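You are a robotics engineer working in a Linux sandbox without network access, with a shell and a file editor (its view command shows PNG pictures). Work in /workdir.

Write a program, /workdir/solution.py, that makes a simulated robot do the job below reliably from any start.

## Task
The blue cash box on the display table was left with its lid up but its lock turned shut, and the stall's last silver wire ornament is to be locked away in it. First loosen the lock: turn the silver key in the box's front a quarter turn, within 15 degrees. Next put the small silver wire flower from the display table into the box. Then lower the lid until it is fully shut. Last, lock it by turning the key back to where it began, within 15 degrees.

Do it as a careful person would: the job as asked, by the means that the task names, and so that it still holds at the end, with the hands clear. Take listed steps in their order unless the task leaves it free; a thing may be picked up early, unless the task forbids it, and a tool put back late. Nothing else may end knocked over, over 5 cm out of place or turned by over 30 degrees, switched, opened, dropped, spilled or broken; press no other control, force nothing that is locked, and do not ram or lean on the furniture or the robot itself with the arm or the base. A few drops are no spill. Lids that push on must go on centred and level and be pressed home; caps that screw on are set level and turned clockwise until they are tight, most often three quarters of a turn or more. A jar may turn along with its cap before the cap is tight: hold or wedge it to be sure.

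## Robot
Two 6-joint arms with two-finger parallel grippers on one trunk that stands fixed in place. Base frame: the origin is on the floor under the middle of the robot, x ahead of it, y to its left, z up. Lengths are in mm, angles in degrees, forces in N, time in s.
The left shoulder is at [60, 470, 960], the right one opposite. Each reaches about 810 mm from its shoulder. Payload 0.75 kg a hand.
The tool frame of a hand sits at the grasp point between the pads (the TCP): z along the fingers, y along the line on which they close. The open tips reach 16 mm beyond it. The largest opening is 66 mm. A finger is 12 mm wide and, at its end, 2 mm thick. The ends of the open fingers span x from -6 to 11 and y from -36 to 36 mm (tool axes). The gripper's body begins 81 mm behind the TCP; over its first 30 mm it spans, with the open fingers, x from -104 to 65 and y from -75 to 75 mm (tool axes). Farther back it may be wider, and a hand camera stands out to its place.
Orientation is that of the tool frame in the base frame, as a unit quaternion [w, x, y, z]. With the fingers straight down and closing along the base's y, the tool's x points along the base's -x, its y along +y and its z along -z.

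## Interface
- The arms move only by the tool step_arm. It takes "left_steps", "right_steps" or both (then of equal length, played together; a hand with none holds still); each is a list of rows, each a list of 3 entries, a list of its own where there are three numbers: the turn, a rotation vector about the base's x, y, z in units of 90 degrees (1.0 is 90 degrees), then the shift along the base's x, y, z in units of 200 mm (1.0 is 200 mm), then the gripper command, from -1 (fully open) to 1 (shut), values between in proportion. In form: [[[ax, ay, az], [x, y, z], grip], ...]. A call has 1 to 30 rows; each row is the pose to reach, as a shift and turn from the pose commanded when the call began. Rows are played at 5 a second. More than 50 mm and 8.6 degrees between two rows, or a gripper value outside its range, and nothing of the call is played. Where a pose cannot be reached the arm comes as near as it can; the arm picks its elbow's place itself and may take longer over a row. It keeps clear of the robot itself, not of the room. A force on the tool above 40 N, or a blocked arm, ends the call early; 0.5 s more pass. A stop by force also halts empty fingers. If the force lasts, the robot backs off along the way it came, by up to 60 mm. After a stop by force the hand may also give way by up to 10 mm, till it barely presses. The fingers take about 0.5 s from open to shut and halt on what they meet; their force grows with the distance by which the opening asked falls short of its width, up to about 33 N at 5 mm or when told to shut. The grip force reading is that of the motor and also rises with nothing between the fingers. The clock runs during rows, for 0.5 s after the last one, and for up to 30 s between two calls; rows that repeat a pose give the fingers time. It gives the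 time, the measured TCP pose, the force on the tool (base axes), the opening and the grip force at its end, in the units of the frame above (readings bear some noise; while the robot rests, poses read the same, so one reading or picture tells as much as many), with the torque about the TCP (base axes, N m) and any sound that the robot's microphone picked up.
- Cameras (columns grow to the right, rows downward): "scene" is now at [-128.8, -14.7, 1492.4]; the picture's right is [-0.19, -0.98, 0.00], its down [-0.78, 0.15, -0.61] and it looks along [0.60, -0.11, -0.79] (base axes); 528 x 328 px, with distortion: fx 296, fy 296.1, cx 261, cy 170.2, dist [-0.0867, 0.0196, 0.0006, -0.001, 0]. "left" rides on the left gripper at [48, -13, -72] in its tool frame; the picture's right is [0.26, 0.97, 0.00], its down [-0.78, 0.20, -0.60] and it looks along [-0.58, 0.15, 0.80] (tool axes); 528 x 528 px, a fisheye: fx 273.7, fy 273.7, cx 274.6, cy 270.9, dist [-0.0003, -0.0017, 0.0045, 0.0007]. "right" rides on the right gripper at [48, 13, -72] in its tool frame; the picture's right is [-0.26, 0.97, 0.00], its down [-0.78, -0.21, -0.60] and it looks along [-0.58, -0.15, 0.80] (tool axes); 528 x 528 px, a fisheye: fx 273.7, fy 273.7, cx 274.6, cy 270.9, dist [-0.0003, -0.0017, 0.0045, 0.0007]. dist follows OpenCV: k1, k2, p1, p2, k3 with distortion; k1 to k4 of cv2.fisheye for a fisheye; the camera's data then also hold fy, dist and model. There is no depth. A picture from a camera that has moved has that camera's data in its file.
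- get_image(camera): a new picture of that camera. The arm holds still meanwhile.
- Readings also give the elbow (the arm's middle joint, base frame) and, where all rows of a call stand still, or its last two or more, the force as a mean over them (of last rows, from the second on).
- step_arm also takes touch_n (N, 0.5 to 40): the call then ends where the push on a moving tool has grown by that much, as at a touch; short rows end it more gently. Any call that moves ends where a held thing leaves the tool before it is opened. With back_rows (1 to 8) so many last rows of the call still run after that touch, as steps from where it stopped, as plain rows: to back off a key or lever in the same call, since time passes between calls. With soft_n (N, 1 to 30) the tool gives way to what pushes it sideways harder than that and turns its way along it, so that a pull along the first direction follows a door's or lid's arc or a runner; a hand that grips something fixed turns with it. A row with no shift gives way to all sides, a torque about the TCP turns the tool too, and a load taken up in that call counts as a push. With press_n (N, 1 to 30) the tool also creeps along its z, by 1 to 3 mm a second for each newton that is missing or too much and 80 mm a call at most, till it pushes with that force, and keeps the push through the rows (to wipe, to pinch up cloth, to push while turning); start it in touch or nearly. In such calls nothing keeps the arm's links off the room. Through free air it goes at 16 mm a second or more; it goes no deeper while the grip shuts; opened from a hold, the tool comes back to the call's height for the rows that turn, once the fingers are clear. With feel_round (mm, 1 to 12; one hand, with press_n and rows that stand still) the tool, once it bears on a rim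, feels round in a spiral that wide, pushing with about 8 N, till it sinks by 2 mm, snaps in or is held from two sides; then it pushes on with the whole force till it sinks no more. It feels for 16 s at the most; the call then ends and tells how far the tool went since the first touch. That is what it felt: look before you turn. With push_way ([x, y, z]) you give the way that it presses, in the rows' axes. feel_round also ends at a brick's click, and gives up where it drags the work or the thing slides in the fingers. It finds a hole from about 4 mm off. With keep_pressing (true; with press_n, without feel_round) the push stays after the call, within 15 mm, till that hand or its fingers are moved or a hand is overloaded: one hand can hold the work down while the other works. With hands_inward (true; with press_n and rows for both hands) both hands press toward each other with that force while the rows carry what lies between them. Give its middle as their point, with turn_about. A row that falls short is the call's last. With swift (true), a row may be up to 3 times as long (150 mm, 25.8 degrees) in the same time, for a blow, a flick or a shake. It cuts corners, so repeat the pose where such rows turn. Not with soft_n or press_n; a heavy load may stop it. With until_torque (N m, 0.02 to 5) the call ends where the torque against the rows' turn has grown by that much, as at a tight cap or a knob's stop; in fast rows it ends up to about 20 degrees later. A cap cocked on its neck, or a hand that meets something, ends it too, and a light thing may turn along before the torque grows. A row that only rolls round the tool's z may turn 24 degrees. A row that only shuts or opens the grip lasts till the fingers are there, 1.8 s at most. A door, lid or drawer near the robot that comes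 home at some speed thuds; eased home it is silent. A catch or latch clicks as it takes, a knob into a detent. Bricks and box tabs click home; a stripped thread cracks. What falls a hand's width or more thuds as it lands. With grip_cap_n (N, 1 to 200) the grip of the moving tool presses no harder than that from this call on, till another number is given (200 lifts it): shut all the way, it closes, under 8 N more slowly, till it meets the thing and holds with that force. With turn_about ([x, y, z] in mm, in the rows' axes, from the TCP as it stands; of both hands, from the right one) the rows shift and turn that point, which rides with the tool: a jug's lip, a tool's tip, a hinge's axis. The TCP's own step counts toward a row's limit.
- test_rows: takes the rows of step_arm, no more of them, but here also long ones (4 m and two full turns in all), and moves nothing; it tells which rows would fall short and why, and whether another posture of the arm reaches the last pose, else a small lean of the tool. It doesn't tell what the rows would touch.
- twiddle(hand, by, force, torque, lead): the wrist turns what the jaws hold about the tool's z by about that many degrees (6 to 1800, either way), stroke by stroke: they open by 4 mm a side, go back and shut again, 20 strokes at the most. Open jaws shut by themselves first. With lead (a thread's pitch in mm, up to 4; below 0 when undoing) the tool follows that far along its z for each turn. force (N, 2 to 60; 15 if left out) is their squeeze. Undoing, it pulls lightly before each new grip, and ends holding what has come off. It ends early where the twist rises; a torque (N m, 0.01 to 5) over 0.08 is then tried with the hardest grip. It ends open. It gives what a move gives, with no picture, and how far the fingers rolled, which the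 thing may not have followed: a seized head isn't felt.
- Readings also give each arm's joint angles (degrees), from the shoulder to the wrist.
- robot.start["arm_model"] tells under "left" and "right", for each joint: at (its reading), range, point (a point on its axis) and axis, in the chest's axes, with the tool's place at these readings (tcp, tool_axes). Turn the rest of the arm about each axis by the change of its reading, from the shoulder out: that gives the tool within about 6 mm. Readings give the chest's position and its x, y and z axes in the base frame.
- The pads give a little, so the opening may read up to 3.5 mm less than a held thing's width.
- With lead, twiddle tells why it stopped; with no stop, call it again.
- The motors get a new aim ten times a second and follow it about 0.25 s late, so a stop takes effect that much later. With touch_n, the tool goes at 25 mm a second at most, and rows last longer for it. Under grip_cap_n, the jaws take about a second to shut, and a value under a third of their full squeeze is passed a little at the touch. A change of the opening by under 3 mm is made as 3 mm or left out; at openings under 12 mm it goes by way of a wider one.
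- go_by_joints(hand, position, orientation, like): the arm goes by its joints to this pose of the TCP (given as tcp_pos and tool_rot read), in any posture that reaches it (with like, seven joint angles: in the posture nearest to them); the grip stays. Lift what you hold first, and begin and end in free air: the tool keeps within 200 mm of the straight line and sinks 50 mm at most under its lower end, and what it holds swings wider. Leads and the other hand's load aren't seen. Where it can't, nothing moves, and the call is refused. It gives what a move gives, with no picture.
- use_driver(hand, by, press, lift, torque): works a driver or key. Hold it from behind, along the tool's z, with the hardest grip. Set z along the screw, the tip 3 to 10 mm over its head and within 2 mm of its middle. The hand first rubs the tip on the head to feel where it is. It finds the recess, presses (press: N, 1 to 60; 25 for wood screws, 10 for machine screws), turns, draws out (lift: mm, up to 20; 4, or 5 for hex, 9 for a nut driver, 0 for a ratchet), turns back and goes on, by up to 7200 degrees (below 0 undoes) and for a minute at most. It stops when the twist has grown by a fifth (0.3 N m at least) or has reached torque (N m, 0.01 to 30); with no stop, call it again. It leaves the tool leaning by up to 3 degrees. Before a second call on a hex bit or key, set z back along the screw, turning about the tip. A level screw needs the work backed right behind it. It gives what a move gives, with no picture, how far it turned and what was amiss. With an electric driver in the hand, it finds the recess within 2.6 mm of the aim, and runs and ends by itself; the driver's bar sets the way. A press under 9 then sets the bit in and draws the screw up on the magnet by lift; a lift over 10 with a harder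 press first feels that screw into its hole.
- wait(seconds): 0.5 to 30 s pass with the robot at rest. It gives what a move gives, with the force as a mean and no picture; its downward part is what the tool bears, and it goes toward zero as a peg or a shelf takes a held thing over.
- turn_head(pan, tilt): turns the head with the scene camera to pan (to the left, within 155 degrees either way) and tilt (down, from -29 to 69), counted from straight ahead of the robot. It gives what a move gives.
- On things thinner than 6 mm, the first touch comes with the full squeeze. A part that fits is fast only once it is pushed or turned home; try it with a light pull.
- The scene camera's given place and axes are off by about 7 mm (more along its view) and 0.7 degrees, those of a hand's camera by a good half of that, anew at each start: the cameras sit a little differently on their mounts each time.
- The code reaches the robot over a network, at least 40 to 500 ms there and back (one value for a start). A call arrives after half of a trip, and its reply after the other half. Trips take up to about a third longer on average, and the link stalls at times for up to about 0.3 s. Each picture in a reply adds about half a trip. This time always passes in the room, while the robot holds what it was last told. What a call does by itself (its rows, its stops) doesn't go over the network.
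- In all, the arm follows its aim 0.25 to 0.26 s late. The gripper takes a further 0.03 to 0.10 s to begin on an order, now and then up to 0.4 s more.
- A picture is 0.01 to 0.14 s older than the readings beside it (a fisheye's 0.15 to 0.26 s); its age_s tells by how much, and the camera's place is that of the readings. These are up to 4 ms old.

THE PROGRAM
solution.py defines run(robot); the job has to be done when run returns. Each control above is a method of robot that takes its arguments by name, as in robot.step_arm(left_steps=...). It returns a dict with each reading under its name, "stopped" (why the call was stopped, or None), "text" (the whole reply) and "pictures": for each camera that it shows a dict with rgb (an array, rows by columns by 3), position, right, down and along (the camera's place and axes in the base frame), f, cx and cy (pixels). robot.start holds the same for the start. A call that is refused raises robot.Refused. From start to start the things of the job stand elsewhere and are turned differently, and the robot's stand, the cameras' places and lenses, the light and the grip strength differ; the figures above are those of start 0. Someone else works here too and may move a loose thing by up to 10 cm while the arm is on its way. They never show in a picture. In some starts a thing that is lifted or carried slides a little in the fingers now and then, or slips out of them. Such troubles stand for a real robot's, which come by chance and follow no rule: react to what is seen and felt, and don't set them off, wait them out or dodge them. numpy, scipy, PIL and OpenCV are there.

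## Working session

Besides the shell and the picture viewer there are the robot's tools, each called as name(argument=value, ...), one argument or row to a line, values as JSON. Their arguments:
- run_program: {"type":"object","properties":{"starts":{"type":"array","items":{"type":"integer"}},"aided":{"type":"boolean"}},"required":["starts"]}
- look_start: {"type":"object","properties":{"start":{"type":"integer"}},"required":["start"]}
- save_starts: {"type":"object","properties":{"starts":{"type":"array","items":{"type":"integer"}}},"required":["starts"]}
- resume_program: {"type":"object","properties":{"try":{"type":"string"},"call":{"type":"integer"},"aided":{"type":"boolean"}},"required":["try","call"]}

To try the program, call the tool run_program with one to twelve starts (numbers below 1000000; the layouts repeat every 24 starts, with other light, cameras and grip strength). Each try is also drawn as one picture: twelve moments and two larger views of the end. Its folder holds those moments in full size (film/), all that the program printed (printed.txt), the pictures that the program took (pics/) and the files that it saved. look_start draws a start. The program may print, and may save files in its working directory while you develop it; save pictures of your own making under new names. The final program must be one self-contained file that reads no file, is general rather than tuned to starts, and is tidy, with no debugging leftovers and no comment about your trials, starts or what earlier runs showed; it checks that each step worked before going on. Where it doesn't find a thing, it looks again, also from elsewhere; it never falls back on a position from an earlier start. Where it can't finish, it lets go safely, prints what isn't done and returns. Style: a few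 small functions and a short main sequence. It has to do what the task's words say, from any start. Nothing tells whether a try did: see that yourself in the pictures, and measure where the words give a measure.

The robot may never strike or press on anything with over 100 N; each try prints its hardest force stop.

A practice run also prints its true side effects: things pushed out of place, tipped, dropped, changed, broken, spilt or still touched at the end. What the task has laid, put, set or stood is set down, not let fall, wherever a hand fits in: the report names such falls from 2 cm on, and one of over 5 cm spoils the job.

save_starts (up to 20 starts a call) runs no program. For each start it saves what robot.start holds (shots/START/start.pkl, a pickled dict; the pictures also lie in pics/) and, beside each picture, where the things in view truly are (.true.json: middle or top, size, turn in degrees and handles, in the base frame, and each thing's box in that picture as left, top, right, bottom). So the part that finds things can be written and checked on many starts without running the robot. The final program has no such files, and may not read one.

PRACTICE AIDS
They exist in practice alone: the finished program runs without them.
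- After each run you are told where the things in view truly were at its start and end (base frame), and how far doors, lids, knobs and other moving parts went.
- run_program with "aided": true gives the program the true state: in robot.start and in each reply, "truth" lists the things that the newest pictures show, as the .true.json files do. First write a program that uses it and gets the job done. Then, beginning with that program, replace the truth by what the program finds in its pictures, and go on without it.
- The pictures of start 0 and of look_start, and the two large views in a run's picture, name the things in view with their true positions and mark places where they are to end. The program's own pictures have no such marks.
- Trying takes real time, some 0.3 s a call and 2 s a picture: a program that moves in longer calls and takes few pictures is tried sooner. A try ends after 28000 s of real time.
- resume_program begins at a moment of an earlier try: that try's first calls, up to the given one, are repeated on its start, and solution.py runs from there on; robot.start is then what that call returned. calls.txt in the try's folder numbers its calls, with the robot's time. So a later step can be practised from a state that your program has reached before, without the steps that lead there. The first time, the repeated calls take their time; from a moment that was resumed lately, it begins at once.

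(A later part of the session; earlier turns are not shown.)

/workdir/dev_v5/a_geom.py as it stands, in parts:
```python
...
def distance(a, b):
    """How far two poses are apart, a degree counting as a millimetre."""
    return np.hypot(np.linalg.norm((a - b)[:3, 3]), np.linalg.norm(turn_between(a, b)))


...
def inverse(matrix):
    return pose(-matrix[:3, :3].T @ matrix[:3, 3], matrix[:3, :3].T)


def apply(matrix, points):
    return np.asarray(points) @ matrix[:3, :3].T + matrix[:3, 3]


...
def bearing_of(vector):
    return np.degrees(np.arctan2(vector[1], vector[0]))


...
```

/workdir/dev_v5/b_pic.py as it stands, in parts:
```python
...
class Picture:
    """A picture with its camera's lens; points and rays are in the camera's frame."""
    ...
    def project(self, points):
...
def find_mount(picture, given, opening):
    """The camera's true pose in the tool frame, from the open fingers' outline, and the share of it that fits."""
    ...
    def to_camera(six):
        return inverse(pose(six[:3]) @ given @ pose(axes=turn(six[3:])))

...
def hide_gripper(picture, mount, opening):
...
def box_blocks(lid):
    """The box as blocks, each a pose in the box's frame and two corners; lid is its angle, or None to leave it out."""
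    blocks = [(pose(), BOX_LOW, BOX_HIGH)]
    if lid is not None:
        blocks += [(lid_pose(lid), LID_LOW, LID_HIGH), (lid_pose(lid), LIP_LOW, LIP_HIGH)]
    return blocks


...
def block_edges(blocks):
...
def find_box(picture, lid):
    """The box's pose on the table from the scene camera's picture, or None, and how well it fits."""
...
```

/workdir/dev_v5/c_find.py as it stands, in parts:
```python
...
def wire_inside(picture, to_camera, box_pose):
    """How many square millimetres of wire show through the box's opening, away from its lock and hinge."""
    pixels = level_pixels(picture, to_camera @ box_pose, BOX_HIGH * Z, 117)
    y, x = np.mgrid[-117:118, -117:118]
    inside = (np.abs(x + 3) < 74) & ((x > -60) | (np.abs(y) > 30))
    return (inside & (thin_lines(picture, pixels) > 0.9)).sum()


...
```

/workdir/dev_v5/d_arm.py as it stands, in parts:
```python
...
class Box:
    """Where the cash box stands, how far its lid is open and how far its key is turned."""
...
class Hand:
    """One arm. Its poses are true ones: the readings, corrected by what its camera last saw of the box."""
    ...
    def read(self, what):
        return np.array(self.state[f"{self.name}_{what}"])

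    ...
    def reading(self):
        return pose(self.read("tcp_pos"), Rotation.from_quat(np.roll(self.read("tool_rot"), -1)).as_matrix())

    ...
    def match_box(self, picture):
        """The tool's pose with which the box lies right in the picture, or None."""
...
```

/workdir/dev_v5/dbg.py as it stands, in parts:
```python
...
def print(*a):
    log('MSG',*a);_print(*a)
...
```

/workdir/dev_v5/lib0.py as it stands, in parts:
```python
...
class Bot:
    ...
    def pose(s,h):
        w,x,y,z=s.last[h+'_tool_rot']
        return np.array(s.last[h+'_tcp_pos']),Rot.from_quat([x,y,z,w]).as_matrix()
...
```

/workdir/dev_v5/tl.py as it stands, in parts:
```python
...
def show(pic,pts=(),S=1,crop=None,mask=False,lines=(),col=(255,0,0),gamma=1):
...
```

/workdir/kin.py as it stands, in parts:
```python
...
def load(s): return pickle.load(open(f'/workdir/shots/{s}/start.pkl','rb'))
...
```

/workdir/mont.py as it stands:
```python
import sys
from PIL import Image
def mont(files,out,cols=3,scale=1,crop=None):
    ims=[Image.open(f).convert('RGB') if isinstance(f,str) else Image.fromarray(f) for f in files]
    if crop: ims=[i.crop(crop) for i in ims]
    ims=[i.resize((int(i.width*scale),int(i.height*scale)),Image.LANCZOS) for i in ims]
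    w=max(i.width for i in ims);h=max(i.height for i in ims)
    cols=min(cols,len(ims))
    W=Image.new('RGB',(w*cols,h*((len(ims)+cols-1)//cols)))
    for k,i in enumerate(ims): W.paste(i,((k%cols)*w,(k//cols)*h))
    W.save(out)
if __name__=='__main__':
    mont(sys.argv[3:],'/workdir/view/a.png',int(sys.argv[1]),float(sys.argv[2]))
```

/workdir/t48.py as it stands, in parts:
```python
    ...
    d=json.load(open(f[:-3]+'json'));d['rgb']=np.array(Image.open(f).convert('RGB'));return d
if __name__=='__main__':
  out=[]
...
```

run_program(
  starts=[1008,1009,1010,1011,1012,1013,1014,1015,1016,1017,1018,1019],
  aided=false,
)

```text
start 1008: the program ran to its end; ended at 157 s after 105 calls; force stops 0; side effects: none; picture: runs/029_start1008/film.png
truly, at the start (base frame, mm): cash box key middle [514.0, 16.0, 774.0], turned to 0.0 degrees (shut 0.0, open 90.0); wire flower middle [524.0, -147.0, 762.0], turned 106.0 degrees; cash box middle [591.0, 59.0, 768.0], turned -60.0 degrees; cash box lid middle [703.0, 123.0, 874.0], turned to 105.0 degrees (shut 0.0, open 105.0)
truly, at the end (base frame, mm): wire flower middle [614.0, -27.0, 764.0], turned -148.0 degrees; cash box middle [595.0, 57.0, 768.0], turned -59.0 degrees; cash box lid middle [592.0, 55.0, 816.0], turned to -0.0 degrees (shut 0.0, open 105.0); potted pink roses middle [538.0, -300.0, 814.0], turned -90.0 degrees; potted scarlet roses middle [585.0, 359.0, 813.0], turned -90.0 degrees; contact card bundle middle [562.0, -439.0, 773.0], turned -104.0 degrees; black loop flower middle [564.0, -563.0, 836.0], turned -89.0 degrees; picture sign middle [614.0, -452.0, 826.0], turned -104.0 degrees
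truly, parts that move: cash box key turns from 0 (shut) to 90 (open) degrees: 0 at the start, 0 to 90 on the way, 0.7 at the end; cash box lid turns from 0 (shut) to 105 (open) degrees: 105 at the start, -0 to 105 on the way, -0 at the end; card spinner carousel turns from 0 (shut) to 360 (open) degrees: 0 at the start, 0 to 0 on the way, 0 at the end

start 1009: the program ran to its end; ended at 174 s after 106 calls; force stops 0; side effects: none; picture: runs/029_start1009/film.png
truly, at the start (base frame, mm): cash box key middle [481.0, 111.0, 774.0], turned to 0.0 degrees (shut 0.0, open 90.0); wire flower middle [526.0, -170.0, 762.0], turned 5.0 degrees; cash box middle [569.0, 124.0, 768.0], turned -80.0 degrees; cash box lid middle [696.0, 145.0, 874.0], turned to 105.0 degrees (shut 0.0, open 105.0); potted pink roses middle [538.0, -250.0, 814.0], turned -90.0 degrees
truly, at the end (base frame, mm): cash box key middle [481.0, 110.0, 774.0], turned to 0.0 degrees (shut 0.0, open 90.0); cash box middle [569.0, 123.0, 768.0], turned -80.0 degrees; cash box lid middle [566.0, 122.0, 816.0], turned to -0.0 degrees (shut 0.0, open 105.0); potted pink roses middle [538.0, -250.0, 814.0], turned -90.0 degrees; black loop flower middle [564.0, -513.0, 836.0], turned -89.0 degrees; contact card bundle middle [562.0, -389.0, 773.0], turned -104.0 degrees; picture sign middle [614.0, -402.0, 826.0], turned -104.0 degrees; potted scarlet roses middle [585.0, 409.0, 813.0], turned -90.0 degrees; business card stand middle [562.0, -389.0, 760.0], turned -104.0 degrees
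truly, parts that move: cash box key turns from 0 (shut) to 90 (open) degrees: 0 at the start, 0 to 90 on the way, 0 at the end; cash box lid turns from 0 (shut) to 105 (open) degrees: 105 at the start, -0 to 105 on the way, -0 at the end; card spinner carousel turns from 0 (shut) to 360 (open) degrees: 0 at the start, 0 to 0 on the way, 0 at the end

start 1010: the program ran to its end; ended at 176 s after 104 calls; force stops 0; side effects: none; picture: runs/029_start1010/film.png
truly, at the start (base frame, mm): cash box key middle [502.0, 67.0, 774.0], turned to 0.0 degrees (shut 0.0, open 90.0); wire flower middle [587.0, -133.0, 762.0], turned 22.0 degrees; cash box middle [586.0, 95.0, 768.0], turned -70.0 degrees; cash box lid middle [707.0, 139.0, 874.0], turned to 105.0 degrees (shut 0.0, open 105.0); potted pink roses middle [538.0, -250.0, 814.0], turned -90.0 degrees
truly, at the end (base frame, mm): cash box key middle [502.0, 59.0, 774.0], turned to 0.0 degrees (shut 0.0, open 90.0); cash box middle [585.0, 91.0, 768.0], turned -68.0 degrees; cash box lid middle [582.0, 89.0, 816.0], turned to -0.0 degrees (shut 0.0, open 105.0); potted pink roses middle [538.0, -250.0, 814.0], turned -90.0 degrees; black loop flower middle [564.0, -513.0, 836.0], turned -89.0 degrees; contact card bundle middle [562.0, -389.0, 773.0], turned -104.0 degrees; picture sign middle [614.0, -402.0, 826.0], turned -104.0 degrees; potted scarlet roses middle [585.0, 409.0, 813.0], turned -90.0 degrees; business card stand middle [562.0, -389.0, 760.0], turned -104.0 degrees
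truly, parts that move: cash box key turns from 0 (shut) to 90 (open) degrees: 0 at the start, 0 to 89.7 on the way, 0 at the end; cash box lid turns from 0 (shut) to 105 (open) degrees: 105 at the start, -0 to 105 on the way, -0 at the end; card spinner carousel turns from 0 (shut) to 360 (open) degrees: 0 at the start, 0 to 0 on the way, 0 at the end

start 1011: the program ran to its end; ended at 170 s after 103 calls; force stops 0; side effects: none; picture: runs/029_start1011/film.png
truly, at the start (base frame, mm): cash box key middle [500.0, 27.0, 774.0], turned to 0.0 degrees (shut 0.0, open 90.0); wire flower middle [533.0, -164.0, 762.0], turned 12.0 degrees; cash box middle [582.0, 60.0, 768.0], turned -66.0 degrees; cash box lid middle [700.0, 112.0, 874.0], turned to 105.0 degrees (shut 0.0, open 105.0)
truly, at the end (base frame, mm): wire flower middle [594.0, -24.0, 764.0], turned 25.0 degrees; cash box middle [585.0, 61.0, 768.0], turned -66.0 degrees; cash box lid middle [582.0, 60.0, 816.0], turned to -0.0 degrees (shut 0.0, open 105.0); potted pink roses middle [538.0, -350.0, 814.0], turned -90.0 degrees; potted scarlet roses middle [585.0, 309.0, 813.0], turned -90.0 degrees; contact card bundle middle [561.0, -489.0, 773.0], turned -104.0 degrees; picture sign middle [614.0, -502.0, 826.0], turned -104.0 degrees; black loop flower middle [563.0, -613.0, 836.0], turned -89.0 degrees
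truly, parts that move: cash box key turns from 0 (shut) to 90 (open) degrees: 0 at the start, 0 to 90 on the way, 0.6 at the end; cash box lid turns from 0 (shut) to 105 (open) degrees: 105 at the start, -0 to 105 on the way, -0 at the end; card spinner carousel turns from 0 (shut) to 360 (open) degrees: 0 at the start, 0 to 0 on the way, 0 at the end

start 1012: the program ran to its end; ended at 178 s after 100 calls; force stops 0; side effects: none; picture: runs/029_start1012/film.png
truly, at the start (base frame, mm): cash box key middle [494.0, 61.0, 774.0], turned to 0.0 degrees (shut 0.0, open 90.0); wire flower middle [554.0, -190.0, 762.0], turned -104.0 degrees; cash box middle [582.0, 74.0, 768.0], turned -80.0 degrees; cash box lid middle [709.0, 97.0, 874.0], turned to 105.0 degrees (shut 0.0, open 105.0); potted pink roses middle [538.0, -300.0, 814.0], turned -90.0 degrees
truly, at the end (base frame, mm): cash box key middle [495.0, 56.0, 774.0], turned to 0.0 degrees (shut 0.0, open 90.0); cash box middle [582.0, 72.0, 768.0], turned -79.0 degrees; cash box lid middle [579.0, 71.0, 816.0], turned to -0.0 degrees (shut 0.0, open 105.0); potted pink roses middle [538.0, -300.0, 814.0], turned -90.0 degrees; potted scarlet roses middle [585.0, 359.0, 813.0], turned -90.0 degrees; black loop flower middle [563.0, -563.0, 836.0], turned -89.0 degrees; contact card bundle middle [561.0, -439.0, 773.0], turned -104.0 degrees; picture sign middle [614.0, -452.0, 826.0], turned -104.0 degrees; business card stand middle [561.0, -439.0, 760.0], turned -104.0 degrees
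truly, parts that move: cash box key turns from 0 (shut) to 90 (open) degrees: 0 at the start, 0 to 89.8 on the way, 0 at the end; cash box lid turns from 0 (shut) to 105 (open) degrees: 105 at the start, -0 to 105 on the way, -0 at the end; card spinner carousel turns from 0 (shut) to 360 (open) degrees: 0 at the start, 0 to 0 on the way, 0 at the end

start 1013: the program ran to its end; ended at 220 s after 129 calls; force stops 0; side effects: none; picture: runs/029_start1013/film.png
truly, at the start (base frame, mm): wire flower middle [620.0, -60.0, 762.0], turned 110.0 degrees; cash box middle [586.0, 145.0, 768.0], turned -70.0 degrees; cash box lid middle [707.0, 189.0, 874.0], turned to 105.0 degrees (shut 0.0, open 105.0); potted pink roses middle [538.0, -200.0, 814.0], turned -90.0 degrees; potted scarlet roses middle [585.0, 459.0, 813.0], turned -90.0 degrees
truly, at the end (base frame, mm): cash box key middle [503.0, 116.0, 774.0], turned to 0.0 degrees (shut 0.0, open 90.0); cash box middle [587.0, 145.0, 768.0], turned -69.0 degrees; cash box lid middle [584.0, 144.0, 816.0], turned to -0.0 degrees (shut 0.0, open 105.0); black loop flower middle [564.0, -463.0, 836.0], turned -89.0 degrees; potted pink roses middle [538.0, -200.0, 814.0], turned -87.0 degrees; contact card bundle middle [562.0, -339.0, 773.0], turned -104.0 degrees; picture sign middle [614.0, -352.0, 826.0], turned -104.0 degrees; business card stand middle [562.0, -339.0, 760.0], turned -104.0 degrees; potted scarlet roses middle [585.0, 459.0, 813.0], turned -90.0 degrees
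truly, parts that move: cash box lid turns from 0 (shut) to 105 (open) degrees: 105 at the start, -0 to 105 on the way, -0 at the end; cash box key turns from 0 (shut) to 90 (open) degrees: 0 at the start, 0 to 90 on the way, 0 at the end; card spinner carousel turns from 0 (shut) to 360 (open) degrees: 0 at the start, 0 to 0 on the way, 0 at the end
Putting the flower in: the flower is not in the box yet

start 1014: the program ran to its end; ended at 315 s after 169 calls; force stops 0; side effects: wire flower was dropped, not set down; wire flower was let fall 8 cm into its place; picture: runs/029_start1014/film.png
truly, at the start (base frame, mm): cash box key middle [491.0, 66.0, 774.0], turned to 0.0 degrees (shut 0.0, open 90.0); wire flower middle [594.0, -158.0, 762.0], turned 78.0 degrees; cash box middle [578.0, 87.0, 768.0], turned -75.0 degrees; cash box lid middle [702.0, 121.0, 874.0], turned to 105.0 degrees (shut 0.0, open 105.0); potted pink roses middle [538.0, -250.0, 814.0], turned -90.0 degrees
truly, at the end (base frame, mm): wire flower middle [716.0, -108.0, 750.0], turned -116.0 degrees; cash box middle [640.0, 38.0, 768.0], turned -61.0 degrees; cash box lid middle [636.0, 37.0, 816.0], turned to -0.0 degrees (shut 0.0, open 105.0); potted pink roses middle [538.0, -250.0, 814.0], turned -90.0 degrees; black loop flower middle [564.0, -513.0, 836.0], turned -89.0 degrees; contact card bundle middle [562.0, -389.0, 773.0], turned -104.0 degrees; picture sign middle [614.0, -402.0, 826.0], turned -104.0 degrees; potted scarlet roses middle [585.0, 409.0, 813.0], turned -90.0 degrees
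truly, parts that move: cash box key turns from 0 (shut) to 90 (open) degrees: 0 at the start, 0 to 90 on the way, 1.1 at the end; cash box lid turns from 0 (shut) to 105 (open) degrees: 105 at the start, -0 to 105 on the way, -0 at the end; card spinner carousel turns from 0 (shut) to 360 (open) degrees: 0 at the start, 0 to 0 on the way, 0 at the end
Unlocking the box: the box has been moved
Putting the flower in: the right hand was stopped (stopped in row 8 (right hand): the held thing left the tool; the commanded pose is now the measured one)
Putting the flower in: the flower is out of the right hand's reach
Putting the flower in: the flower is out of the right hand's reach
Putting the flower in: the flower is out of the right hand's reach

start 1015: the program ran to its end; ended at 170 s after 112 calls; force stops 0; side effects: none; picture: runs/029_start1015/film.png
truly, at the start (base frame, mm): cash box key middle [502.0, 67.0, 774.0], turned to 0.0 degrees (shut 0.0, open 90.0); wire flower middle [588.0, -96.0, 762.0], turned 151.0 degrees; cash box middle [586.0, 95.0, 768.0], turned -70.0 degrees; cash box lid middle [707.0, 139.0, 874.0], turned to 105.0 degrees (shut 0.0, open 105.0); potted pink roses middle [538.0, -250.0, 814.0], turned -90.0 degrees
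truly, at the end (base frame, mm): cash box key middle [557.0, 45.0, 774.0], turned to 0.0 degrees (shut 0.0, open 90.0); cash box middle [634.0, 89.0, 768.0], turned -59.0 degrees; cash box lid middle [631.0, 87.0, 816.0], turned to -0.0 degrees (shut 0.0, open 105.0); potted pink roses middle [538.0, -250.0, 814.0], turned -90.0 degrees; black loop flower middle [563.0, -513.0, 836.0], turned -89.0 degrees; contact card bundle middle [561.0, -389.0, 773.0], turned -104.0 degrees; picture sign middle [614.0, -402.0, 826.0], turned -104.0 degrees; potted scarlet roses middle [585.0, 409.0, 813.0], turned -90.0 degrees; business card stand middle [561.0, -389.0, 760.0], turned -104.0 degrees
truly, parts that move: cash box key turns from 0 (shut) to 90 (open) degrees: 0 at the start, 0 to 89.8 on the way, 0 at the end; cash box lid turns from 0 (shut) to 105 (open) degrees: 105 at the start, -0 to 105 on the way, -0 at the end; card spinner carousel turns from 0 (shut) to 360 (open) degrees: 0 at the start, 0 to 0 on the way, 0 at the end
Unlocking the box: the box has been moved

start 1016: the program ran to its end; ended at 228 s after 142 calls; force stops 1, the hardest at 41 N; side effects: none; picture: runs/029_start1016/film.png
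truly, at the start (base frame, mm): cash box key middle [502.0, 67.0, 774.0], turned to 0.0 degrees (shut 0.0, open 90.0); wire flower middle [569.0, -119.0, 762.0], turned 74.0 degrees; cash box middle [586.0, 95.0, 768.0], turned -70.0 degrees; cash box lid middle [707.0, 139.0, 874.0], turned to 105.0 degrees (shut 0.0, open 105.0); potted pink roses middle [538.0, -250.0, 814.0], turned -90.0 degrees
truly, at the end (base frame, mm): wire flower middle [647.0, -12.0, 764.0], turned 38.0 degrees; cash box middle [631.0, 70.0, 768.0], turned -61.0 degrees; cash box lid middle [628.0, 68.0, 816.0], turned to -0.0 degrees (shut 0.0, open 105.0); potted pink roses middle [537.0, -251.0, 814.0], turned -92.0 degrees; black loop flower middle [564.0, -513.0, 836.0], turned -89.0 degrees; contact card bundle middle [562.0, -389.0, 773.0], turned -104.0 degrees; picture sign middle [614.0, -402.0, 826.0], turned -104.0 degrees; potted scarlet roses middle [585.0, 409.0, 813.0], turned -90.0 degrees; business card stand middle [562.0, -389.0, 760.0], turned -104.0 degrees
truly, parts that move: cash box key turns from 0 (shut) to 90 (open) degrees: 0 at the start, 0 to 90 on the way, 0.8 at the end; cash box lid turns from 0 (shut) to 105 (open) degrees: 105 at the start, -0 to 105 on the way, -0 at the end; card spinner carousel turns from 0 (shut) to 360 (open) degrees: 0 at the start, 0 to 0 on the way, 0 at the end
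Unlocking the box: the box has been moved
Putting the flower in: the right hand was stopped (stopped in row 2 (right hand): the force on the tool passed its limit at 41 N (the readings are from after the stop); the commanded pose is now the measured one)

start 1017: the program ran to its end; ended at 175 s after 118 calls; force stops 0; side effects: wire flower was let fall 2 cm into its place; picture: runs/029_start1017/film.png
truly, at the start (base frame, mm): cash box key middle [508.0, 77.0, 774.0], turned to 0.0 degrees (shut 0.0, open 90.0); wire flower middle [559.0, -94.0, 762.0], turned 92.0 degrees; cash box middle [593.0, 103.0, 768.0], turned -72.0 degrees; cash box lid middle [715.0, 144.0, 874.0], turned to 105.0 degrees (shut 0.0, open 105.0); potted pink roses middle [538.0, -250.0, 814.0], turned -90.0 degrees
truly, at the end (base frame, mm): cash box key middle [541.0, 100.0, 774.0], turned to 0.0 degrees (shut 0.0, open 90.0); cash box middle [626.0, 126.0, 768.0], turned -72.0 degrees; cash box lid middle [623.0, 125.0, 816.0], turned to -0.0 degrees (shut 0.0, open 105.0); potted pink roses middle [538.0, -250.0, 814.0], turned -90.0 degrees; black loop flower middle [563.0, -513.0, 836.0], turned -89.0 degrees; contact card bundle middle [561.0, -389.0, 773.0], turned -104.0 degrees; picture sign middle [614.0, -402.0, 826.0], turned -104.0 degrees; potted scarlet roses middle [585.0, 409.0, 813.0], turned -90.0 degrees; business card stand middle [561.0, -389.0, 760.0], turned -104.0 degrees
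truly, parts that move: cash box key turns from 0 (shut) to 90 (open) degrees: 0 at the start, 0 to 90 on the way, 0 at the end; cash box lid turns from 0 (shut) to 105 (open) degrees: 105 at the start, -0 to 105 on the way, -0 at the end; card spinner carousel turns from 0 (shut) to 360 (open) degrees: 0 at the start, 0 to 0 on the way, -0 at the end
Unlocking the box: the box has been moved

start 1018: the program ran to its end; ended at 176 s after 124 calls; force stops 0; side effects: none; picture: runs/029_start1018/film.png
truly, at the start (base frame, mm): cash box key middle [502.0, 67.0, 774.0], turned to 0.0 degrees (shut 0.0, open 90.0); wire flower middle [524.0, -152.0, 762.0], turned -94.0 degrees; cash box middle [586.0, 95.0, 768.0], turned -70.0 degrees; cash box lid middle [707.0, 139.0, 874.0], turned to 105.0 degrees (shut 0.0, open 105.0); potted pink roses middle [538.0, -250.0, 814.0], turned -90.0 degrees
truly, at the end (base frame, mm): cash box key middle [567.0, 31.0, 774.0], turned to 0.0 degrees (shut 0.0, open 90.0); cash box middle [643.0, 77.0, 768.0], turned -57.0 degrees; cash box lid middle [640.0, 75.0, 816.0], turned to -0.0 degrees (shut 0.0, open 105.0); potted pink roses middle [538.0, -250.0, 814.0], turned -90.0 degrees; black loop flower middle [564.0, -513.0, 836.0], turned -89.0 degrees; contact card bundle middle [562.0, -389.0, 773.0], turned -104.0 degrees; picture sign middle [614.0, -402.0, 826.0], turned -104.0 degrees; potted scarlet roses middle [585.0, 409.0, 813.0], turned -90.0 degrees; business card stand middle [562.0, -389.0, 760.0], turned -104.0 degrees
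truly, parts that move: cash box key turns from 0 (shut) to 90 (open) degrees: 0 at the start, 0 to 90 on the way, 0 at the end; cash box lid turns from 0 (shut) to 105 (open) degrees: 105 at the start, -0 to 105 on the way, -0 at the end; card spinner carousel turns from 0 (shut) to 360 (open) degrees: 0 at the start, 0 to 0 on the way, 0 at the end
Unlocking the box: the box has been moved

start 1019: the program ran to its end; ended at 186 s after 116 calls; force stops 0; side effects: none; picture: runs/029_start1019/film.png
truly, at the start (base frame, mm): cash box key middle [502.0, 67.0, 774.0], turned to 0.0 degrees (shut 0.0, open 90.0); wire flower middle [527.0, -146.0, 762.0], turned -79.0 degrees; cash box middle [586.0, 95.0, 768.0], turned -70.0 degrees; cash box lid middle [707.0, 139.0, 874.0], turned to 105.0 degrees (shut 0.0, open 105.0); potted pink roses middle [538.0, -250.0, 814.0], turned -90.0 degrees
truly, at the end (base frame, mm): wire flower middle [644.0, -52.0, 764.0], turned 36.0 degrees; cash box middle [629.0, 25.0, 768.0], turned -59.0 degrees; cash box lid middle [626.0, 23.0, 816.0], turned to -0.0 degrees (shut 0.0, open 105.0); potted pink roses middle [538.0, -250.0, 814.0], turned -90.0 degrees; black loop flower middle [564.0, -513.0, 836.0], turned -89.0 degrees; contact card bundle middle [562.0, -389.0, 773.0], turned -104.0 degrees; picture sign middle [614.0, -402.0, 826.0], turned -104.0 degrees; potted scarlet roses middle [585.0, 409.0, 813.0], turned -90.0 degrees
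truly, parts that move: cash box key turns from 0 (shut) to 90 (open) degrees: 0 at the start, 0 to 89.8 on the way, 1 at the end; cash box lid turns from 0 (shut) to 105 (open) degrees: 105 at the start, -0 to 105 on the way, -0 at the end; card spinner carousel turns from 0 (shut) to 360 (open) degrees: 0 at the start, 0 to 0 on the way, 0 at the end
Unlocking the box: the box has been moved
```

View /workdir/runs/029_start1014/film.png

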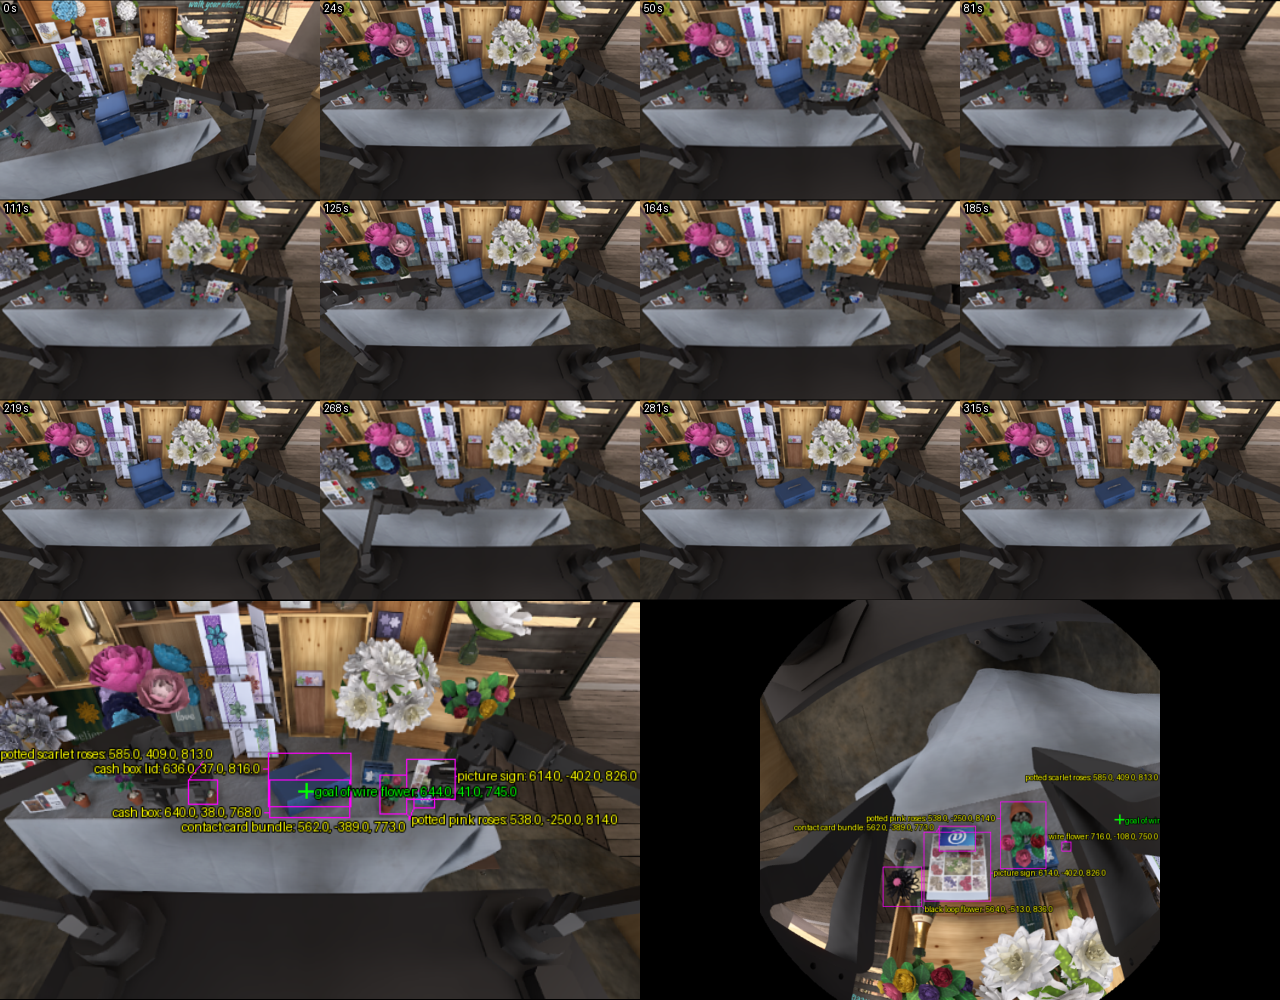

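```bash
cd /workdir && cut -c1-220 runs/029_start1014/calls.txt | sed -n 30,125p; ls runs/029_start1014/pics | grep png | tr '\n' ' '; cat t13.py
```

```text
30 46.8 s step_arm
31 47.9 s step_arm
32 49.7 s step_arm
33 51.1 s step_arm
34 51.3 s get_image
35 53.6 s step_arm
36 55.8 s go_by_joints
37 58.0 s step_arm
38 59.3 s turn_head
39 59.5 s get_image
40 61.2 s get_image
41 64.4 s go_by_joints
42 64.7 s get_image
43 68.6 s step_arm
44 68.8 s get_image
45 71.9 s step_arm
46 73.3 s step_arm
47 73.6 s get_image
48 75.1 s step_arm
49 75.4 s get_image
50 77.1 s step_arm
51 77.4 s get_image
52 80.9 s step_arm
53 85.0 s step_arm
54 88.5 s step_arm
55 90.7 s step_arm
56 93.1 s step_arm
57 95.2 s step_arm
58 97.9 s go_by_joints
59 100.5 s step_arm
60 101.8 s turn_head
61 102.0 s get_image
62 104.0 s get_image
63 107.3 s go_by_joints
64 107.6 s get_image
65 111.3 s step_arm
66 111.5 s get_image
67 114.1 s step_arm
68 117.2 s go_by_joints
69 118.4 s turn_head
70 118.7 s get_image
71 120.6 s get_image
72 124.0 s go_by_joints
73 124.3 s get_image
74 124.8 s get_image
75 130.0 s step_arm
76 130.3 s get_image
77 136.4 s go_by_joints
78 136.7 s get_image
79 137.2 s get_image
80 144.9 s go_by_joints
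81 145.2 s get_image
82 145.8 s get_image
83 150.8 s step_arm
84 154.0 s go_by_joints
85 157.3 s go_by_joints
86 157.6 s get_image
87 161.2 s step_arm
88 161.4 s get_image
89 164.0 s step_arm
90 167.1 s go_by_joints
91 168.3 s turn_head
92 168.6 s get_image
93 170.2 s get_image
94 173.6 s go_by_joints
95 173.8 s get_image
96 174.3 s get_image
97 179.2 s step_arm
98 179.4 s get_image
99 185.4 s go_by_joints
100 185.7 s get_image
101 186.2 s get_image
102 193.8 s go_by_joints
103 194.0 s get_image
104 194.5 s get_image
105 199.2 s step_arm
106 202.4 s go_by_joints
107 205.8 s go_by_joints
108 206.1 s get_image
109 206.6 s get_image
110 211.1 s step_arm
111 211.5 s get_image
112 214.0 s step_arm
113 217.2 s go_by_joints
114 218.5 s turn_head
115 218.7 s get_image
116 220.3 s get_image
117 223.7 s go_by_joints
118 224.0 s get_image
119 224.5 s get_image
120 227.3 s step_arm
121 230.5 s go_by_joints
122 231.9 s turn_head
123 232.2 s get_image
124 236.2 s go_by_joints
125 237.3 s step_arm
000_left.png 000_right.png 000_scene.png 005_scene.png 007_left.png 008_scene.png 011_left.png 012_scene.png 018_scene.png 020_right.png 024_right.png 026_right.png 029_right.png 040_right.png 046_scene.png 047_scene.png 049_right.png 052_right.png 055_right.png 058_right.png 060_right.png 074_scene.png 075_scene.png 077_right.png 080_right.png 085_scene.png 086_scene.png 088_left.png 089_scene.png 091_left.png 094_left.png 095_scene.png 098_left.png 099_scene.png 104_right.png 106_right.png 111_scene.png 112_scene.png 114_left.png 115_scene.png 117_left.png 120_left.png 121_scene.png 123_left.png 124_scene.png 129_right.png 130_scene.png 132_right.png 137_scene.png 138_scene.png 140_left.png 141_scene.png 145_scene.png 148_left.png 149_scene.png 153_left.png 156_left.png 170_scene.png 172_scene.png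 174_right.png 177_right.png 179_right.png 181_right.png 191_right.png import pickle,glob,sys
from mont import mont
d=sys.argv[1];ns=[int(x) for x in sys.argv[2].split(',')]
fs=[pickle.load(open(glob.glob(f'{d}/h{n:02d}_*.pkl')[0],'rb'))['pic']['rgb'] for n in ns]
mont(fs,sys.argv[3] if len(sys.argv)>3 else 'view/a.png',3,1)
```

```bash
cd /workdir && cat > t83.py <<'E'
import sys,glob,numpy as np
from PIL import Image
from mont import mont
d=sys.argv[1]; ns=sys.argv[2].split(',')
fs=[np.array(Image.open(glob.glob(f'{d}/pics/{int(n):03d}_*.png')[0]).convert('RGB')) for n in ns]
mont(fs,'view/a.png',int(sys.argv[3]) if len(sys.argv)>3 else 3,float(sys.argv[4]) if len(sys.argv)>4 else 1)
E
python t83.py runs/029_start1014 55,58,60,77,80,140; cat runs/029_start1014/pics/140_left.json; cat runs/029_start1014/printed.txt; ls runs/029_start1014
```

```text
{"position": [464.7, 286.9, 1026.2], "right": [0.0471, -0.9879, 0.148], "down": [-0.998, -0.0401, 0.0495], "along": [-0.043, -0.1501, -0.9877], "f": 273.7, "cx": 274.6, "cy": 270.9, "fy": 273.7, "dist": [-0.0003, -0.0017, 0.0045, 0.0007], "model": "fisheye", "age_s": 0.243}Unlocking the box: the box has been moved
Putting the flower in: the right hand was stopped (stopped in row 8 (right hand): the held thing left the tool; the commanded pose is now the measured one)
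Putting the flower in: the flower is out of the right hand's reach
Putting the flower in: the flower is out of the right hand's reach
Putting the flower in: the flower is out of the right hand's reach
calls.txt
film
film.png
pics
printed.txt
solution.py
```

View /workdir/view/a.png

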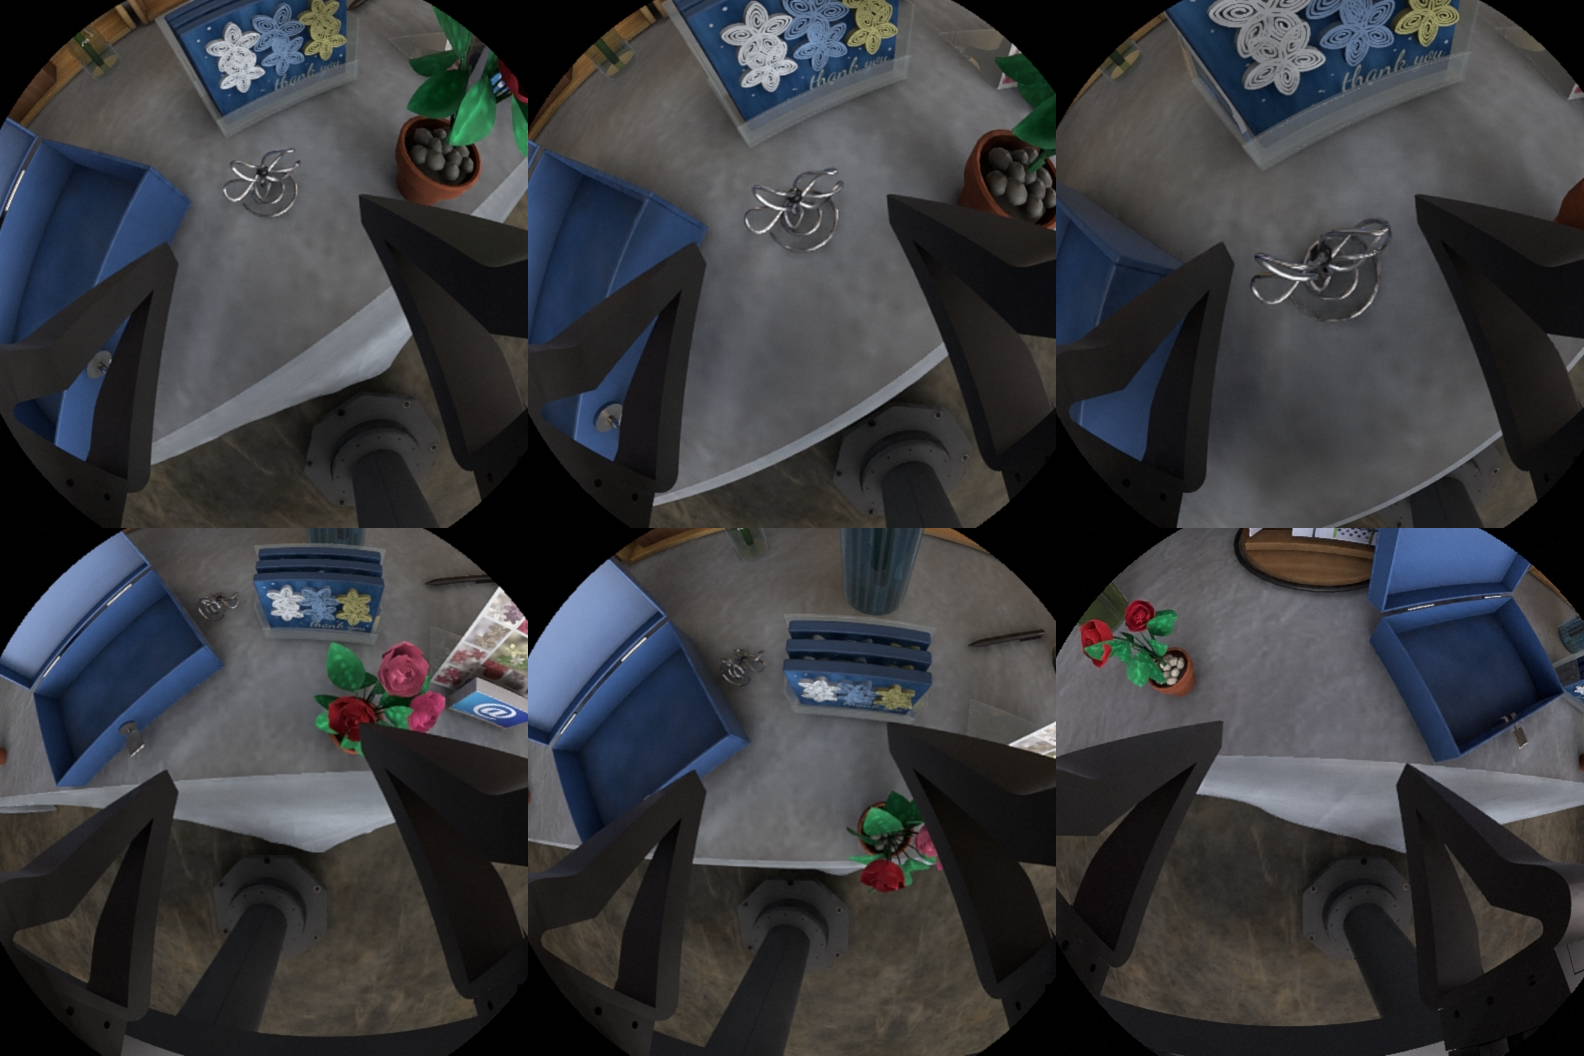

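```bash
cd /workdir && cat t82.py; cat t53.py; ls shots | tr '\n' ' '; cat dev/dbg.py
```

```text
for f in ('a_geom','b_pic','c_find','d_arm','e_plan','tl'): exec(open(f'/workdir/dev/{f}.py').read())
from kin import load
np.set_printoptions(precision=1,suppress=True,linewidth=200)
class R: pass
run=sys.argv[1];n=int(sys.argv[2])
r=R();r.start=load(int(run.split('start')[1])%24)
box=Box(r);L,Rr=Hand(r,'left',box),Hand(r,'right',box)
cl,spot,box.pose=pickle.load(open(sorted(glob.glob(f'runs/{run}/clutter*'))[0],'rb'));box.front=box.pose[0,3]-45
h=pickle.load(open(glob.glob(f'runs/{run}/h{n:02d}*')[0],'rb'))
grip=h['tool'];Rr.shift=(grip-h['reading'])[:3,3];Rr.lean=grip[:3,:3]@h['reading'][:3,:3].T
Rr.state={**r.start,'right_gripper_width':float(sys.argv[6])}
rest=flower_at_rest(np.array([float(sys.argv[3]),float(sys.argv[4]),740]),float(sys.argv[5]),0)
obstacles=np.vstack([cl,box.edges()]);hand,taker=Rr,L
start, options = spot_under(rest), []
nearest = min(box.front, start[0]) - start[0]
for spot in start + np.mgrid[nearest:nearest + 80:25, -180:181:15, 0:1].reshape(3, -1).T:
    if box.distance_to(spot) < 45: continue
    holds = {bearing: hold_merit(taker, flower_at_rest(spot, bearing, 0), obstacles, bearing, 48, 56) for bearing in taker.side * np.arange(-40, 41, 8)}
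    for twist in range(-64, 65, 8):
        move = pose(spot, turn(Z * twist)) @ pose(-start)
        merit = max(hold - awkwardness(move @ rest, bearing) for bearing, hold in holds.items())
        options.append((merit - 0.005 * distance(grip, move @ grip), move,spot,twist))
blocks = np.concatenate([gripper_blocks(hand.opening + LET_GO), np.array(FLOWER_BLOCK)[:, None]], axis=1)
bearable = crowding([raised(grip, 10)], blocks, obstacles) + 1
print('bearable',bearable,bearing_of(grip[:3,2]))
k=0
for merit, move,spot,tw in sorted(options, key=lambda option: -option[0]):
    path = [raised(step, 10) for step in in_steps([grip, move @ grip], 25)]
    rm,cr=hand.room_along(path),crowding(path, blocks, obstacles)
    if rm>1 and merit>-12: print(round(merit,1),spot,tw,round(rm,1),round(cr,2));k+=1
    if k>30: break
for f in ('a_geom','b_pic','c_find','d_arm','e_plan','tl'): exec(open(f'/workdir/dev/{f}.py').read())
out=[]
for a in sys.argv[1:]:
    r,n=a.split(':')
    h=pickle.load(open(glob.glob(f'runs/{r}/h{int(n):02d}*')[0],'rb'))
    p=Picture(h['pic']);hide_gripper(p,h['mount'],h['opening'])
    tc=lambda six:inverse(h['tool']@nudge(six)@h['mount'])@h['box']
    x,c,s=fit_box(p,tc,h['lid'],np.repeat((6.,2.),3),(18,10,6,3,2));print(a,x,c,s)
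    pts,nr,tg,fd=box_marks(p,tc(x),h['lid'],2)
    E=p.project(apply(tc(x),block_edges(box_blocks(h['lid']))[0]))
    im=Image.fromarray(show(p,E[::2],S=2,mask=False,col=(255,255,0),gamma=.8));D=ImageDraw.Draw(im)
    px=p.project(apply(tc(x),pts));ok=fd&(np.abs(((px-tg)*nr).sum(1))<.9)
    for (u,v),f,o in zip((px+.5)*2-.5,fd,ok): D.ellipse([u-2,v-2,u+2,v+2],fill=(0,255,0) if o else (255,128,0) if f else (255,0,0))
    out.append(np.array(im)[:800,100:900])
mont(out,'view/a.png',2,1)
0 1 10 11 12 13 14 15 16 17 18 19 2 20 21 22 23 24 25 26 27 3 4 5 6 7 8 9 # ---- debugging hooks (development only)
import pickle,time
np.set_printoptions(precision=1,suppress=True,linewidth=200)
DBG={'n':0}
_print=print
def log(*a):
    with open('log.txt','a') as f: _print(*a,file=f)
_call=Hand.call
def _dcall(self,control,**a):
    r=_call(self,control,**a)
    o={k:v for k,v in a.items() if 'steps' not in k and k not in('position','orientation','like','hand')}
    extra=[l for l in self.state['text'].split('\n') if not any(l.startswith(p) for p in('time','left_','right_','chest','head','left joints allow','right joints allow','stopped'))]
    log(f"  [{self.state['time']:.1f}] {self.name[0]} {control} {o or ''} box-rel",apply(inverse(pose() if self.box.pose is None else self.box.pose),self.tool[:3,3]),'q',self.joints.round(),'w',self.opening,self.read('grasp_force'),'F',self.read('force').round(),'M',self.read('moment'),r or '',extra or '')
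    return r
Hand.call=_dcall
def _snap(self):
    r=self.robot.get_image(camera=self.name);data=r['pictures'][self.name]
    DBG['n']+=1
    pickle.dump(dict(pic=data,cam=self.name,tool=self.tool,reading=self.reading,mount=self.mount,box=self.box.pose,lid=self.box.lid,key=self.box.key,opening=self.opening,truth=r.get('truth'),joints=self.joints,time=self.state['time']),open(f"h{DBG['n']:02d}_{self.name}.pkl",'wb'))
    log('  photo',DBG['n']);_tr(r)
    return data
def _dphoto(self):
    data=_snap(self)
    if self.mount is None:
        log('MSG no mount');self.calibrate(data)
    picture=Picture(data);hide_gripper(picture,self.mount,self.opening)
    return picture
Hand.photograph=_dphoto
_grip=Hand.set_grip
def _dgrip(self,opening,force=200):
    if self.grip==0 and opening and self.box.key==90 and self.box.lid and force==200 and DBG.get('pinch'): _snap(self)
    DBG['pinch']=force==12
    _grip(self,opening,force)
Hand.set_grip=_dgrip
_follow=Hand.follow
def _dfollow(self,path,stride):
    if len(path)==5: _snap(self)
    _follow(self,path,stride)
    if len(path)==7: _snap(self)
Hand.follow=_dfollow
_fit=fit_box
def fit_box(*a,**k):
    r=_fit(*a,**k)
    if a[0].fisheye: log('    fit',r[0],r[1],round(r[2],2))
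    return r
_loc=Box.search
def _dloc(self):
    t=time.process_time();_loc(self);log('  locate',self.pose[:3,3],round(bearing_of(self.pose[:3,0]),1),self.lid,f'({time.process_time()-t:.1f}s)')
Box.search=_dloc
_hm=Box.has_moved
def _dhm(self):
    r=_hm(self);log('  has_moved',r);return r
Box.has_moved=_dhm
def _wrap(name,fmt=lambda r:r):
    f=globals()[name]
    def g(*a,**k):
        t=time.process_time();r=f(*a,**k);log('  >',name,None if r is None else fmt(r),f'({time.process_time()-t:.1f}s)');return r
    globals()[name]=g
_wrap('plan_key',lambda r:(r[0].name,round(bearing_of(r[1][:3,2])),round(np.degrees(np.arcsin(-r[1][2,2]))),r[1][:3,0]));_wrap('key_angle');_wrap('plan_pick',lambda r:np.array(r));_wrap('plan_lid');_wrap('wire_inside')
_wrap('find_flower',lambda r:(spot_under(r),round(bearing_of(r[:3,0])),round(float(r[2,2]),1),round(DBG['like'],2)))
_wrap('plan_release',lambda r:(r[0][:3,3],round(bearing_of(r[0][:3,2])),round(np.degrees(np.arcsin(-r[0][2,2]))),r[1]))
_wrap('plan_aside',lambda r:round(bearing_of(r[:3,0])))
_mf=match_flower
def match_flower(*a):
    r=_mf(*a)
    if a[3]==30: DBG['like']=0
    else: DBG['like']=max(DBG['like'],r[0]);log('      like',round(r[0],2)) if r[0]<0.57 and DBG['like']<0.57 else 0
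    return r
_seam=lid_seam
def lid_seam(*a):
    r=_seam(*a)
    if a[2]==2: log('    seam',len(r[3]),round(r[3].mean(),2) if len(r[3]) else '-')
    return r
_fc=find_clutter
def find_clutter(views,spot,box):
    r=_fc(views,spot,box);pickle.dump((r,spot,box.pose),open(f"clutter{DBG['n']:02d}.pkl",'wb'));log('  clutter',len(r),len(views));return r
def _tr(r):
    T={t['name']:t for t in r.get('truth') or []}
    if T: log('    TRUTH',{k[-6:]:[v[x] for x in('centre','yaw','now','tilt') if x in v][(1 if 'now' in v else 0):] for k,v in T.items() if 'box' in k or 'wire' in k or 'roses' in k})
def print(*a):
    log('MSG',*a);_print(*a)
_settle=Hand.settle
def _dsettle(self,target,within=2.0):
    _settle(self,target,within)
    if distance(self.tool,target)>within+3: log('    residual',round(distance(self.tool,target)-within,1))
Hand.settle=_dsettle
```

```bash
cd /workdir && cat dev/tl.py kin.py | head -40; cat > t84.py <<'E'
# offline replay of hand pictures from a final-build run: t84.py RUN sceneN handN,handN...
for f in ('a_geom','b_pic','c_find','d_arm','e_plan','tl'): exec(open(f'/workdir/dev/{f}.py').read())
import json
from kin import load
np.set_printoptions(precision=1,suppress=True,linewidth=200)
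def pic(run,n,cam='*'):
    f=glob.glob(f'runs/{run}/pics/{int(n):03d}_{cam}.png')[0]
    d=json.load(open(f[:-3]+'json'));d['rgb']=np.array(Image.open(f).convert('RGB'));return d,f[:-4].split('_')[-1]
def setup(run):
    class R: pass
    r=R();r.start=load(int(run.split('start')[1])%24)
    box=Box(r);H={n:Hand(r,n,box) for n in('left','right')};nom={}
    for n,h in H.items():
        nom[n]=inverse(h.reading)@Picture(r.start['pictures'][n]).place
        h.mount=find_mount(Picture(pic(run,0,n)[0]),nom[n],66)[0]
    return r,box,H,nom
def put(h,reading):
    h.state={**h.state,f'{h.name}_tcp_pos':reading[:3,3],f'{h.name}_tool_rot':np.roll(Rotation.from_matrix(reading[:3,:3]).as_quat(),1)}
if __name__=='__main__':
    run=sys.argv[1];r,box,H,nom=setup(run)
    box.pose,_=find_box(Picture(pic(run,sys.argv[2])[0]),105);print(box.pose[:3,3],bearing_of(box.pose[:3,0]))
    out=[]
    _f=fit_box
    def fit_box(*a):
        x=_f(*a);print('   fit',x);return x
    for n in sys.argv[3].split(','):
        d,name=pic(run,n);h=H[name];p=Picture(d);put(h,p.place@inverse(nom[name]));h.shift,h.lean=np.zeros(3),np.eye(3)
        hide_gripper(p,h.mount,66)
        t=h.match_box(p)
        print(n,name,None if t is None else distance(t,h.tool),'raw',wire_inside(p,h.to_camera(),box.pose),end=' ')
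        if t is not None:
            h.shift, h.lean = (t - h.reading)[:3, 3], t[:3, :3] @ h.reading[:3, :3].T
            print('fixed',wire_inside(p,h.to_camera(),box.pose),end='')
        print()
        E=p.project(apply(h.to_camera()@box.pose,block_edges(box_blocks(105))[0]))
        out.append(np.array(Image.fromarray(show(p,E,S=1,mask=False,col=(255,255,0),gamma=.8))))
    mont(out,'view/a.png',3,1)
E
python t84.py 029_start1014 137 88,94,98,114,140,129
```

```text
import pickle,glob,sys,time
sys.path.insert(0,'/workdir')
from mont import mont
from PIL import Image,ImageDraw
import numpy as np
np.set_printoptions(precision=2,suppress=True,linewidth=200)
def toolT(d,h):
    w,x,y,z=d[h+'_tool_rot'];return pose(d[h+'_tcp_pos'],Rotation.from_quat([x,y,z,w]).as_matrix())
def boxT(b): return pose([b['centre'][0],b['centre'][1],740],turn(Z*(b['yaw']+90)))
def show(pic,pts=(),S=1,crop=None,mask=False,lines=(),col=(255,0,0),gamma=1):
    a=pic.rgb.copy()
    if gamma!=1: a=255*(a/255)**gamma
    if mask: a[pic.free==0]*=[1,.6,.6]
    im=Image.fromarray(a.astype(np.uint8));im=im.resize((im.width*S,im.height*S),Image.BICUBIC);D=ImageDraw.Draw(im)
    for u,v in (np.array(pts).reshape(-1,2)+.5)*S-.5: D.ellipse([u-1,v-1,u+1,v+1],fill=col)
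    for L in lines: D.line([tuple(x) for x in (np.array(L)+.5)*S-.5],fill=(255,255,0))
    if crop: im=im.crop([c*S for c in crop])
    return np.array(im)
import numpy as np, pickle, json
from scipy.spatial.transform import Rotation as Rot
from scipy.optimize import least_squares
def load(s): return pickle.load(open(f'/workdir/shots/{s}/start.pkl','rb'))
def truth(s):
    T={}
    for c in ['scene','left','right']:
        for t in json.load(open(f'/workdir/shots/{s}/pics/000_{c}.true.json'))['things']:
            T.setdefault(t['name'],t)
    return T
class Arm:
    def __init__(s,start,hand):
        m=start['arm_model'][hand]
        s.at=np.array(m['at']);s.rng=np.array(m['range']);s.pt=np.array(m['point']);s.ax=np.array(m['axis'])
        s.tcp=np.array(m['tcp']);s.R=np.array(m['tool_axes']).T
        s.c=np.array(start['chest position'])
    def fk(s,q,pts=False):
        R=np.eye(3);t=np.zeros(3);P=[]
        for i in range(7):
            P.append(R@s.pt[i]+t+s.c)
            if i==2: continue
            Ri=Rot.from_rotvec(s.ax[i]/np.linalg.norm(s.ax[i])*np.radians(q[i]-s.at[i])).as_matrix()
[649.7  29.9 740. ] 29.127142658282054
   fit (array([21.7, 12.5, -2.4,  0.4,  0.7,  1.2]), 138, np.float64(0.8679245283018868))
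   fit (array([21.8, 12.6, -2.6,  0.5,  0.7,  1.2]), 140, np.float64(0.8805031446540881))
88 left 25.15328236755131 raw 23 fixed 84
   fit (array([-5.6, -2.3, 16.2, -0.6,  0.5, -0.5]), 65, np.float64(0.7831325301204819))
   fit (array([-10.8,  -9.6,  29.4,  -2.3,   2.2,  -0.1]), 71, np.float64(0.8352941176470589))
94 left 32.85660258135081 raw 14 fixed 3
   fit (array([21.6, 10.5,  0.2,  0.9,  0.2,  1.6]), 120, np.float64(0.8108108108108109))
   fit (array([21.8, 10.4,  0.2,  0.9,  0.1,  1.6]), 120, np.float64(0.8108108108108109))
98 left 24.090176514783177 raw 76 fixed 80
   fit (array([21.1, 12. , -2.2,  0.3,  0.6,  1.6]), 132, np.float64(0.8301886792452831))
   fit (array([21.1, 12.2, -2.3,  0.3,  0.6,  1.6]), 128, np.float64(0.8050314465408805))
114 left 24.406238902604734 raw 78 fixed 90
   fit (array([20.8, 12.5, -2.4,  0.4,  0.6,  1.6]), 140, np.float64(0.8805031446540881))
   fit (array([21.3, 12.5, -2.5,  0.3,  0.5,  1.6]), 138, np.float64(0.8679245283018868))
140 left 24.479260725512052 raw 118 fixed 113
   fit (array([ 0.8, 19.6,  5. ,  2.9,  3.9,  1.4]), 64, np.float64(0.5565217391304348))
   fit (array([10.7, 20.4,  3.4,  2.7,  2.2,  0.1]), 60, np.float64(0.5309734513274337))
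129 right 20.910308867537797 raw 807 fixed 0
```

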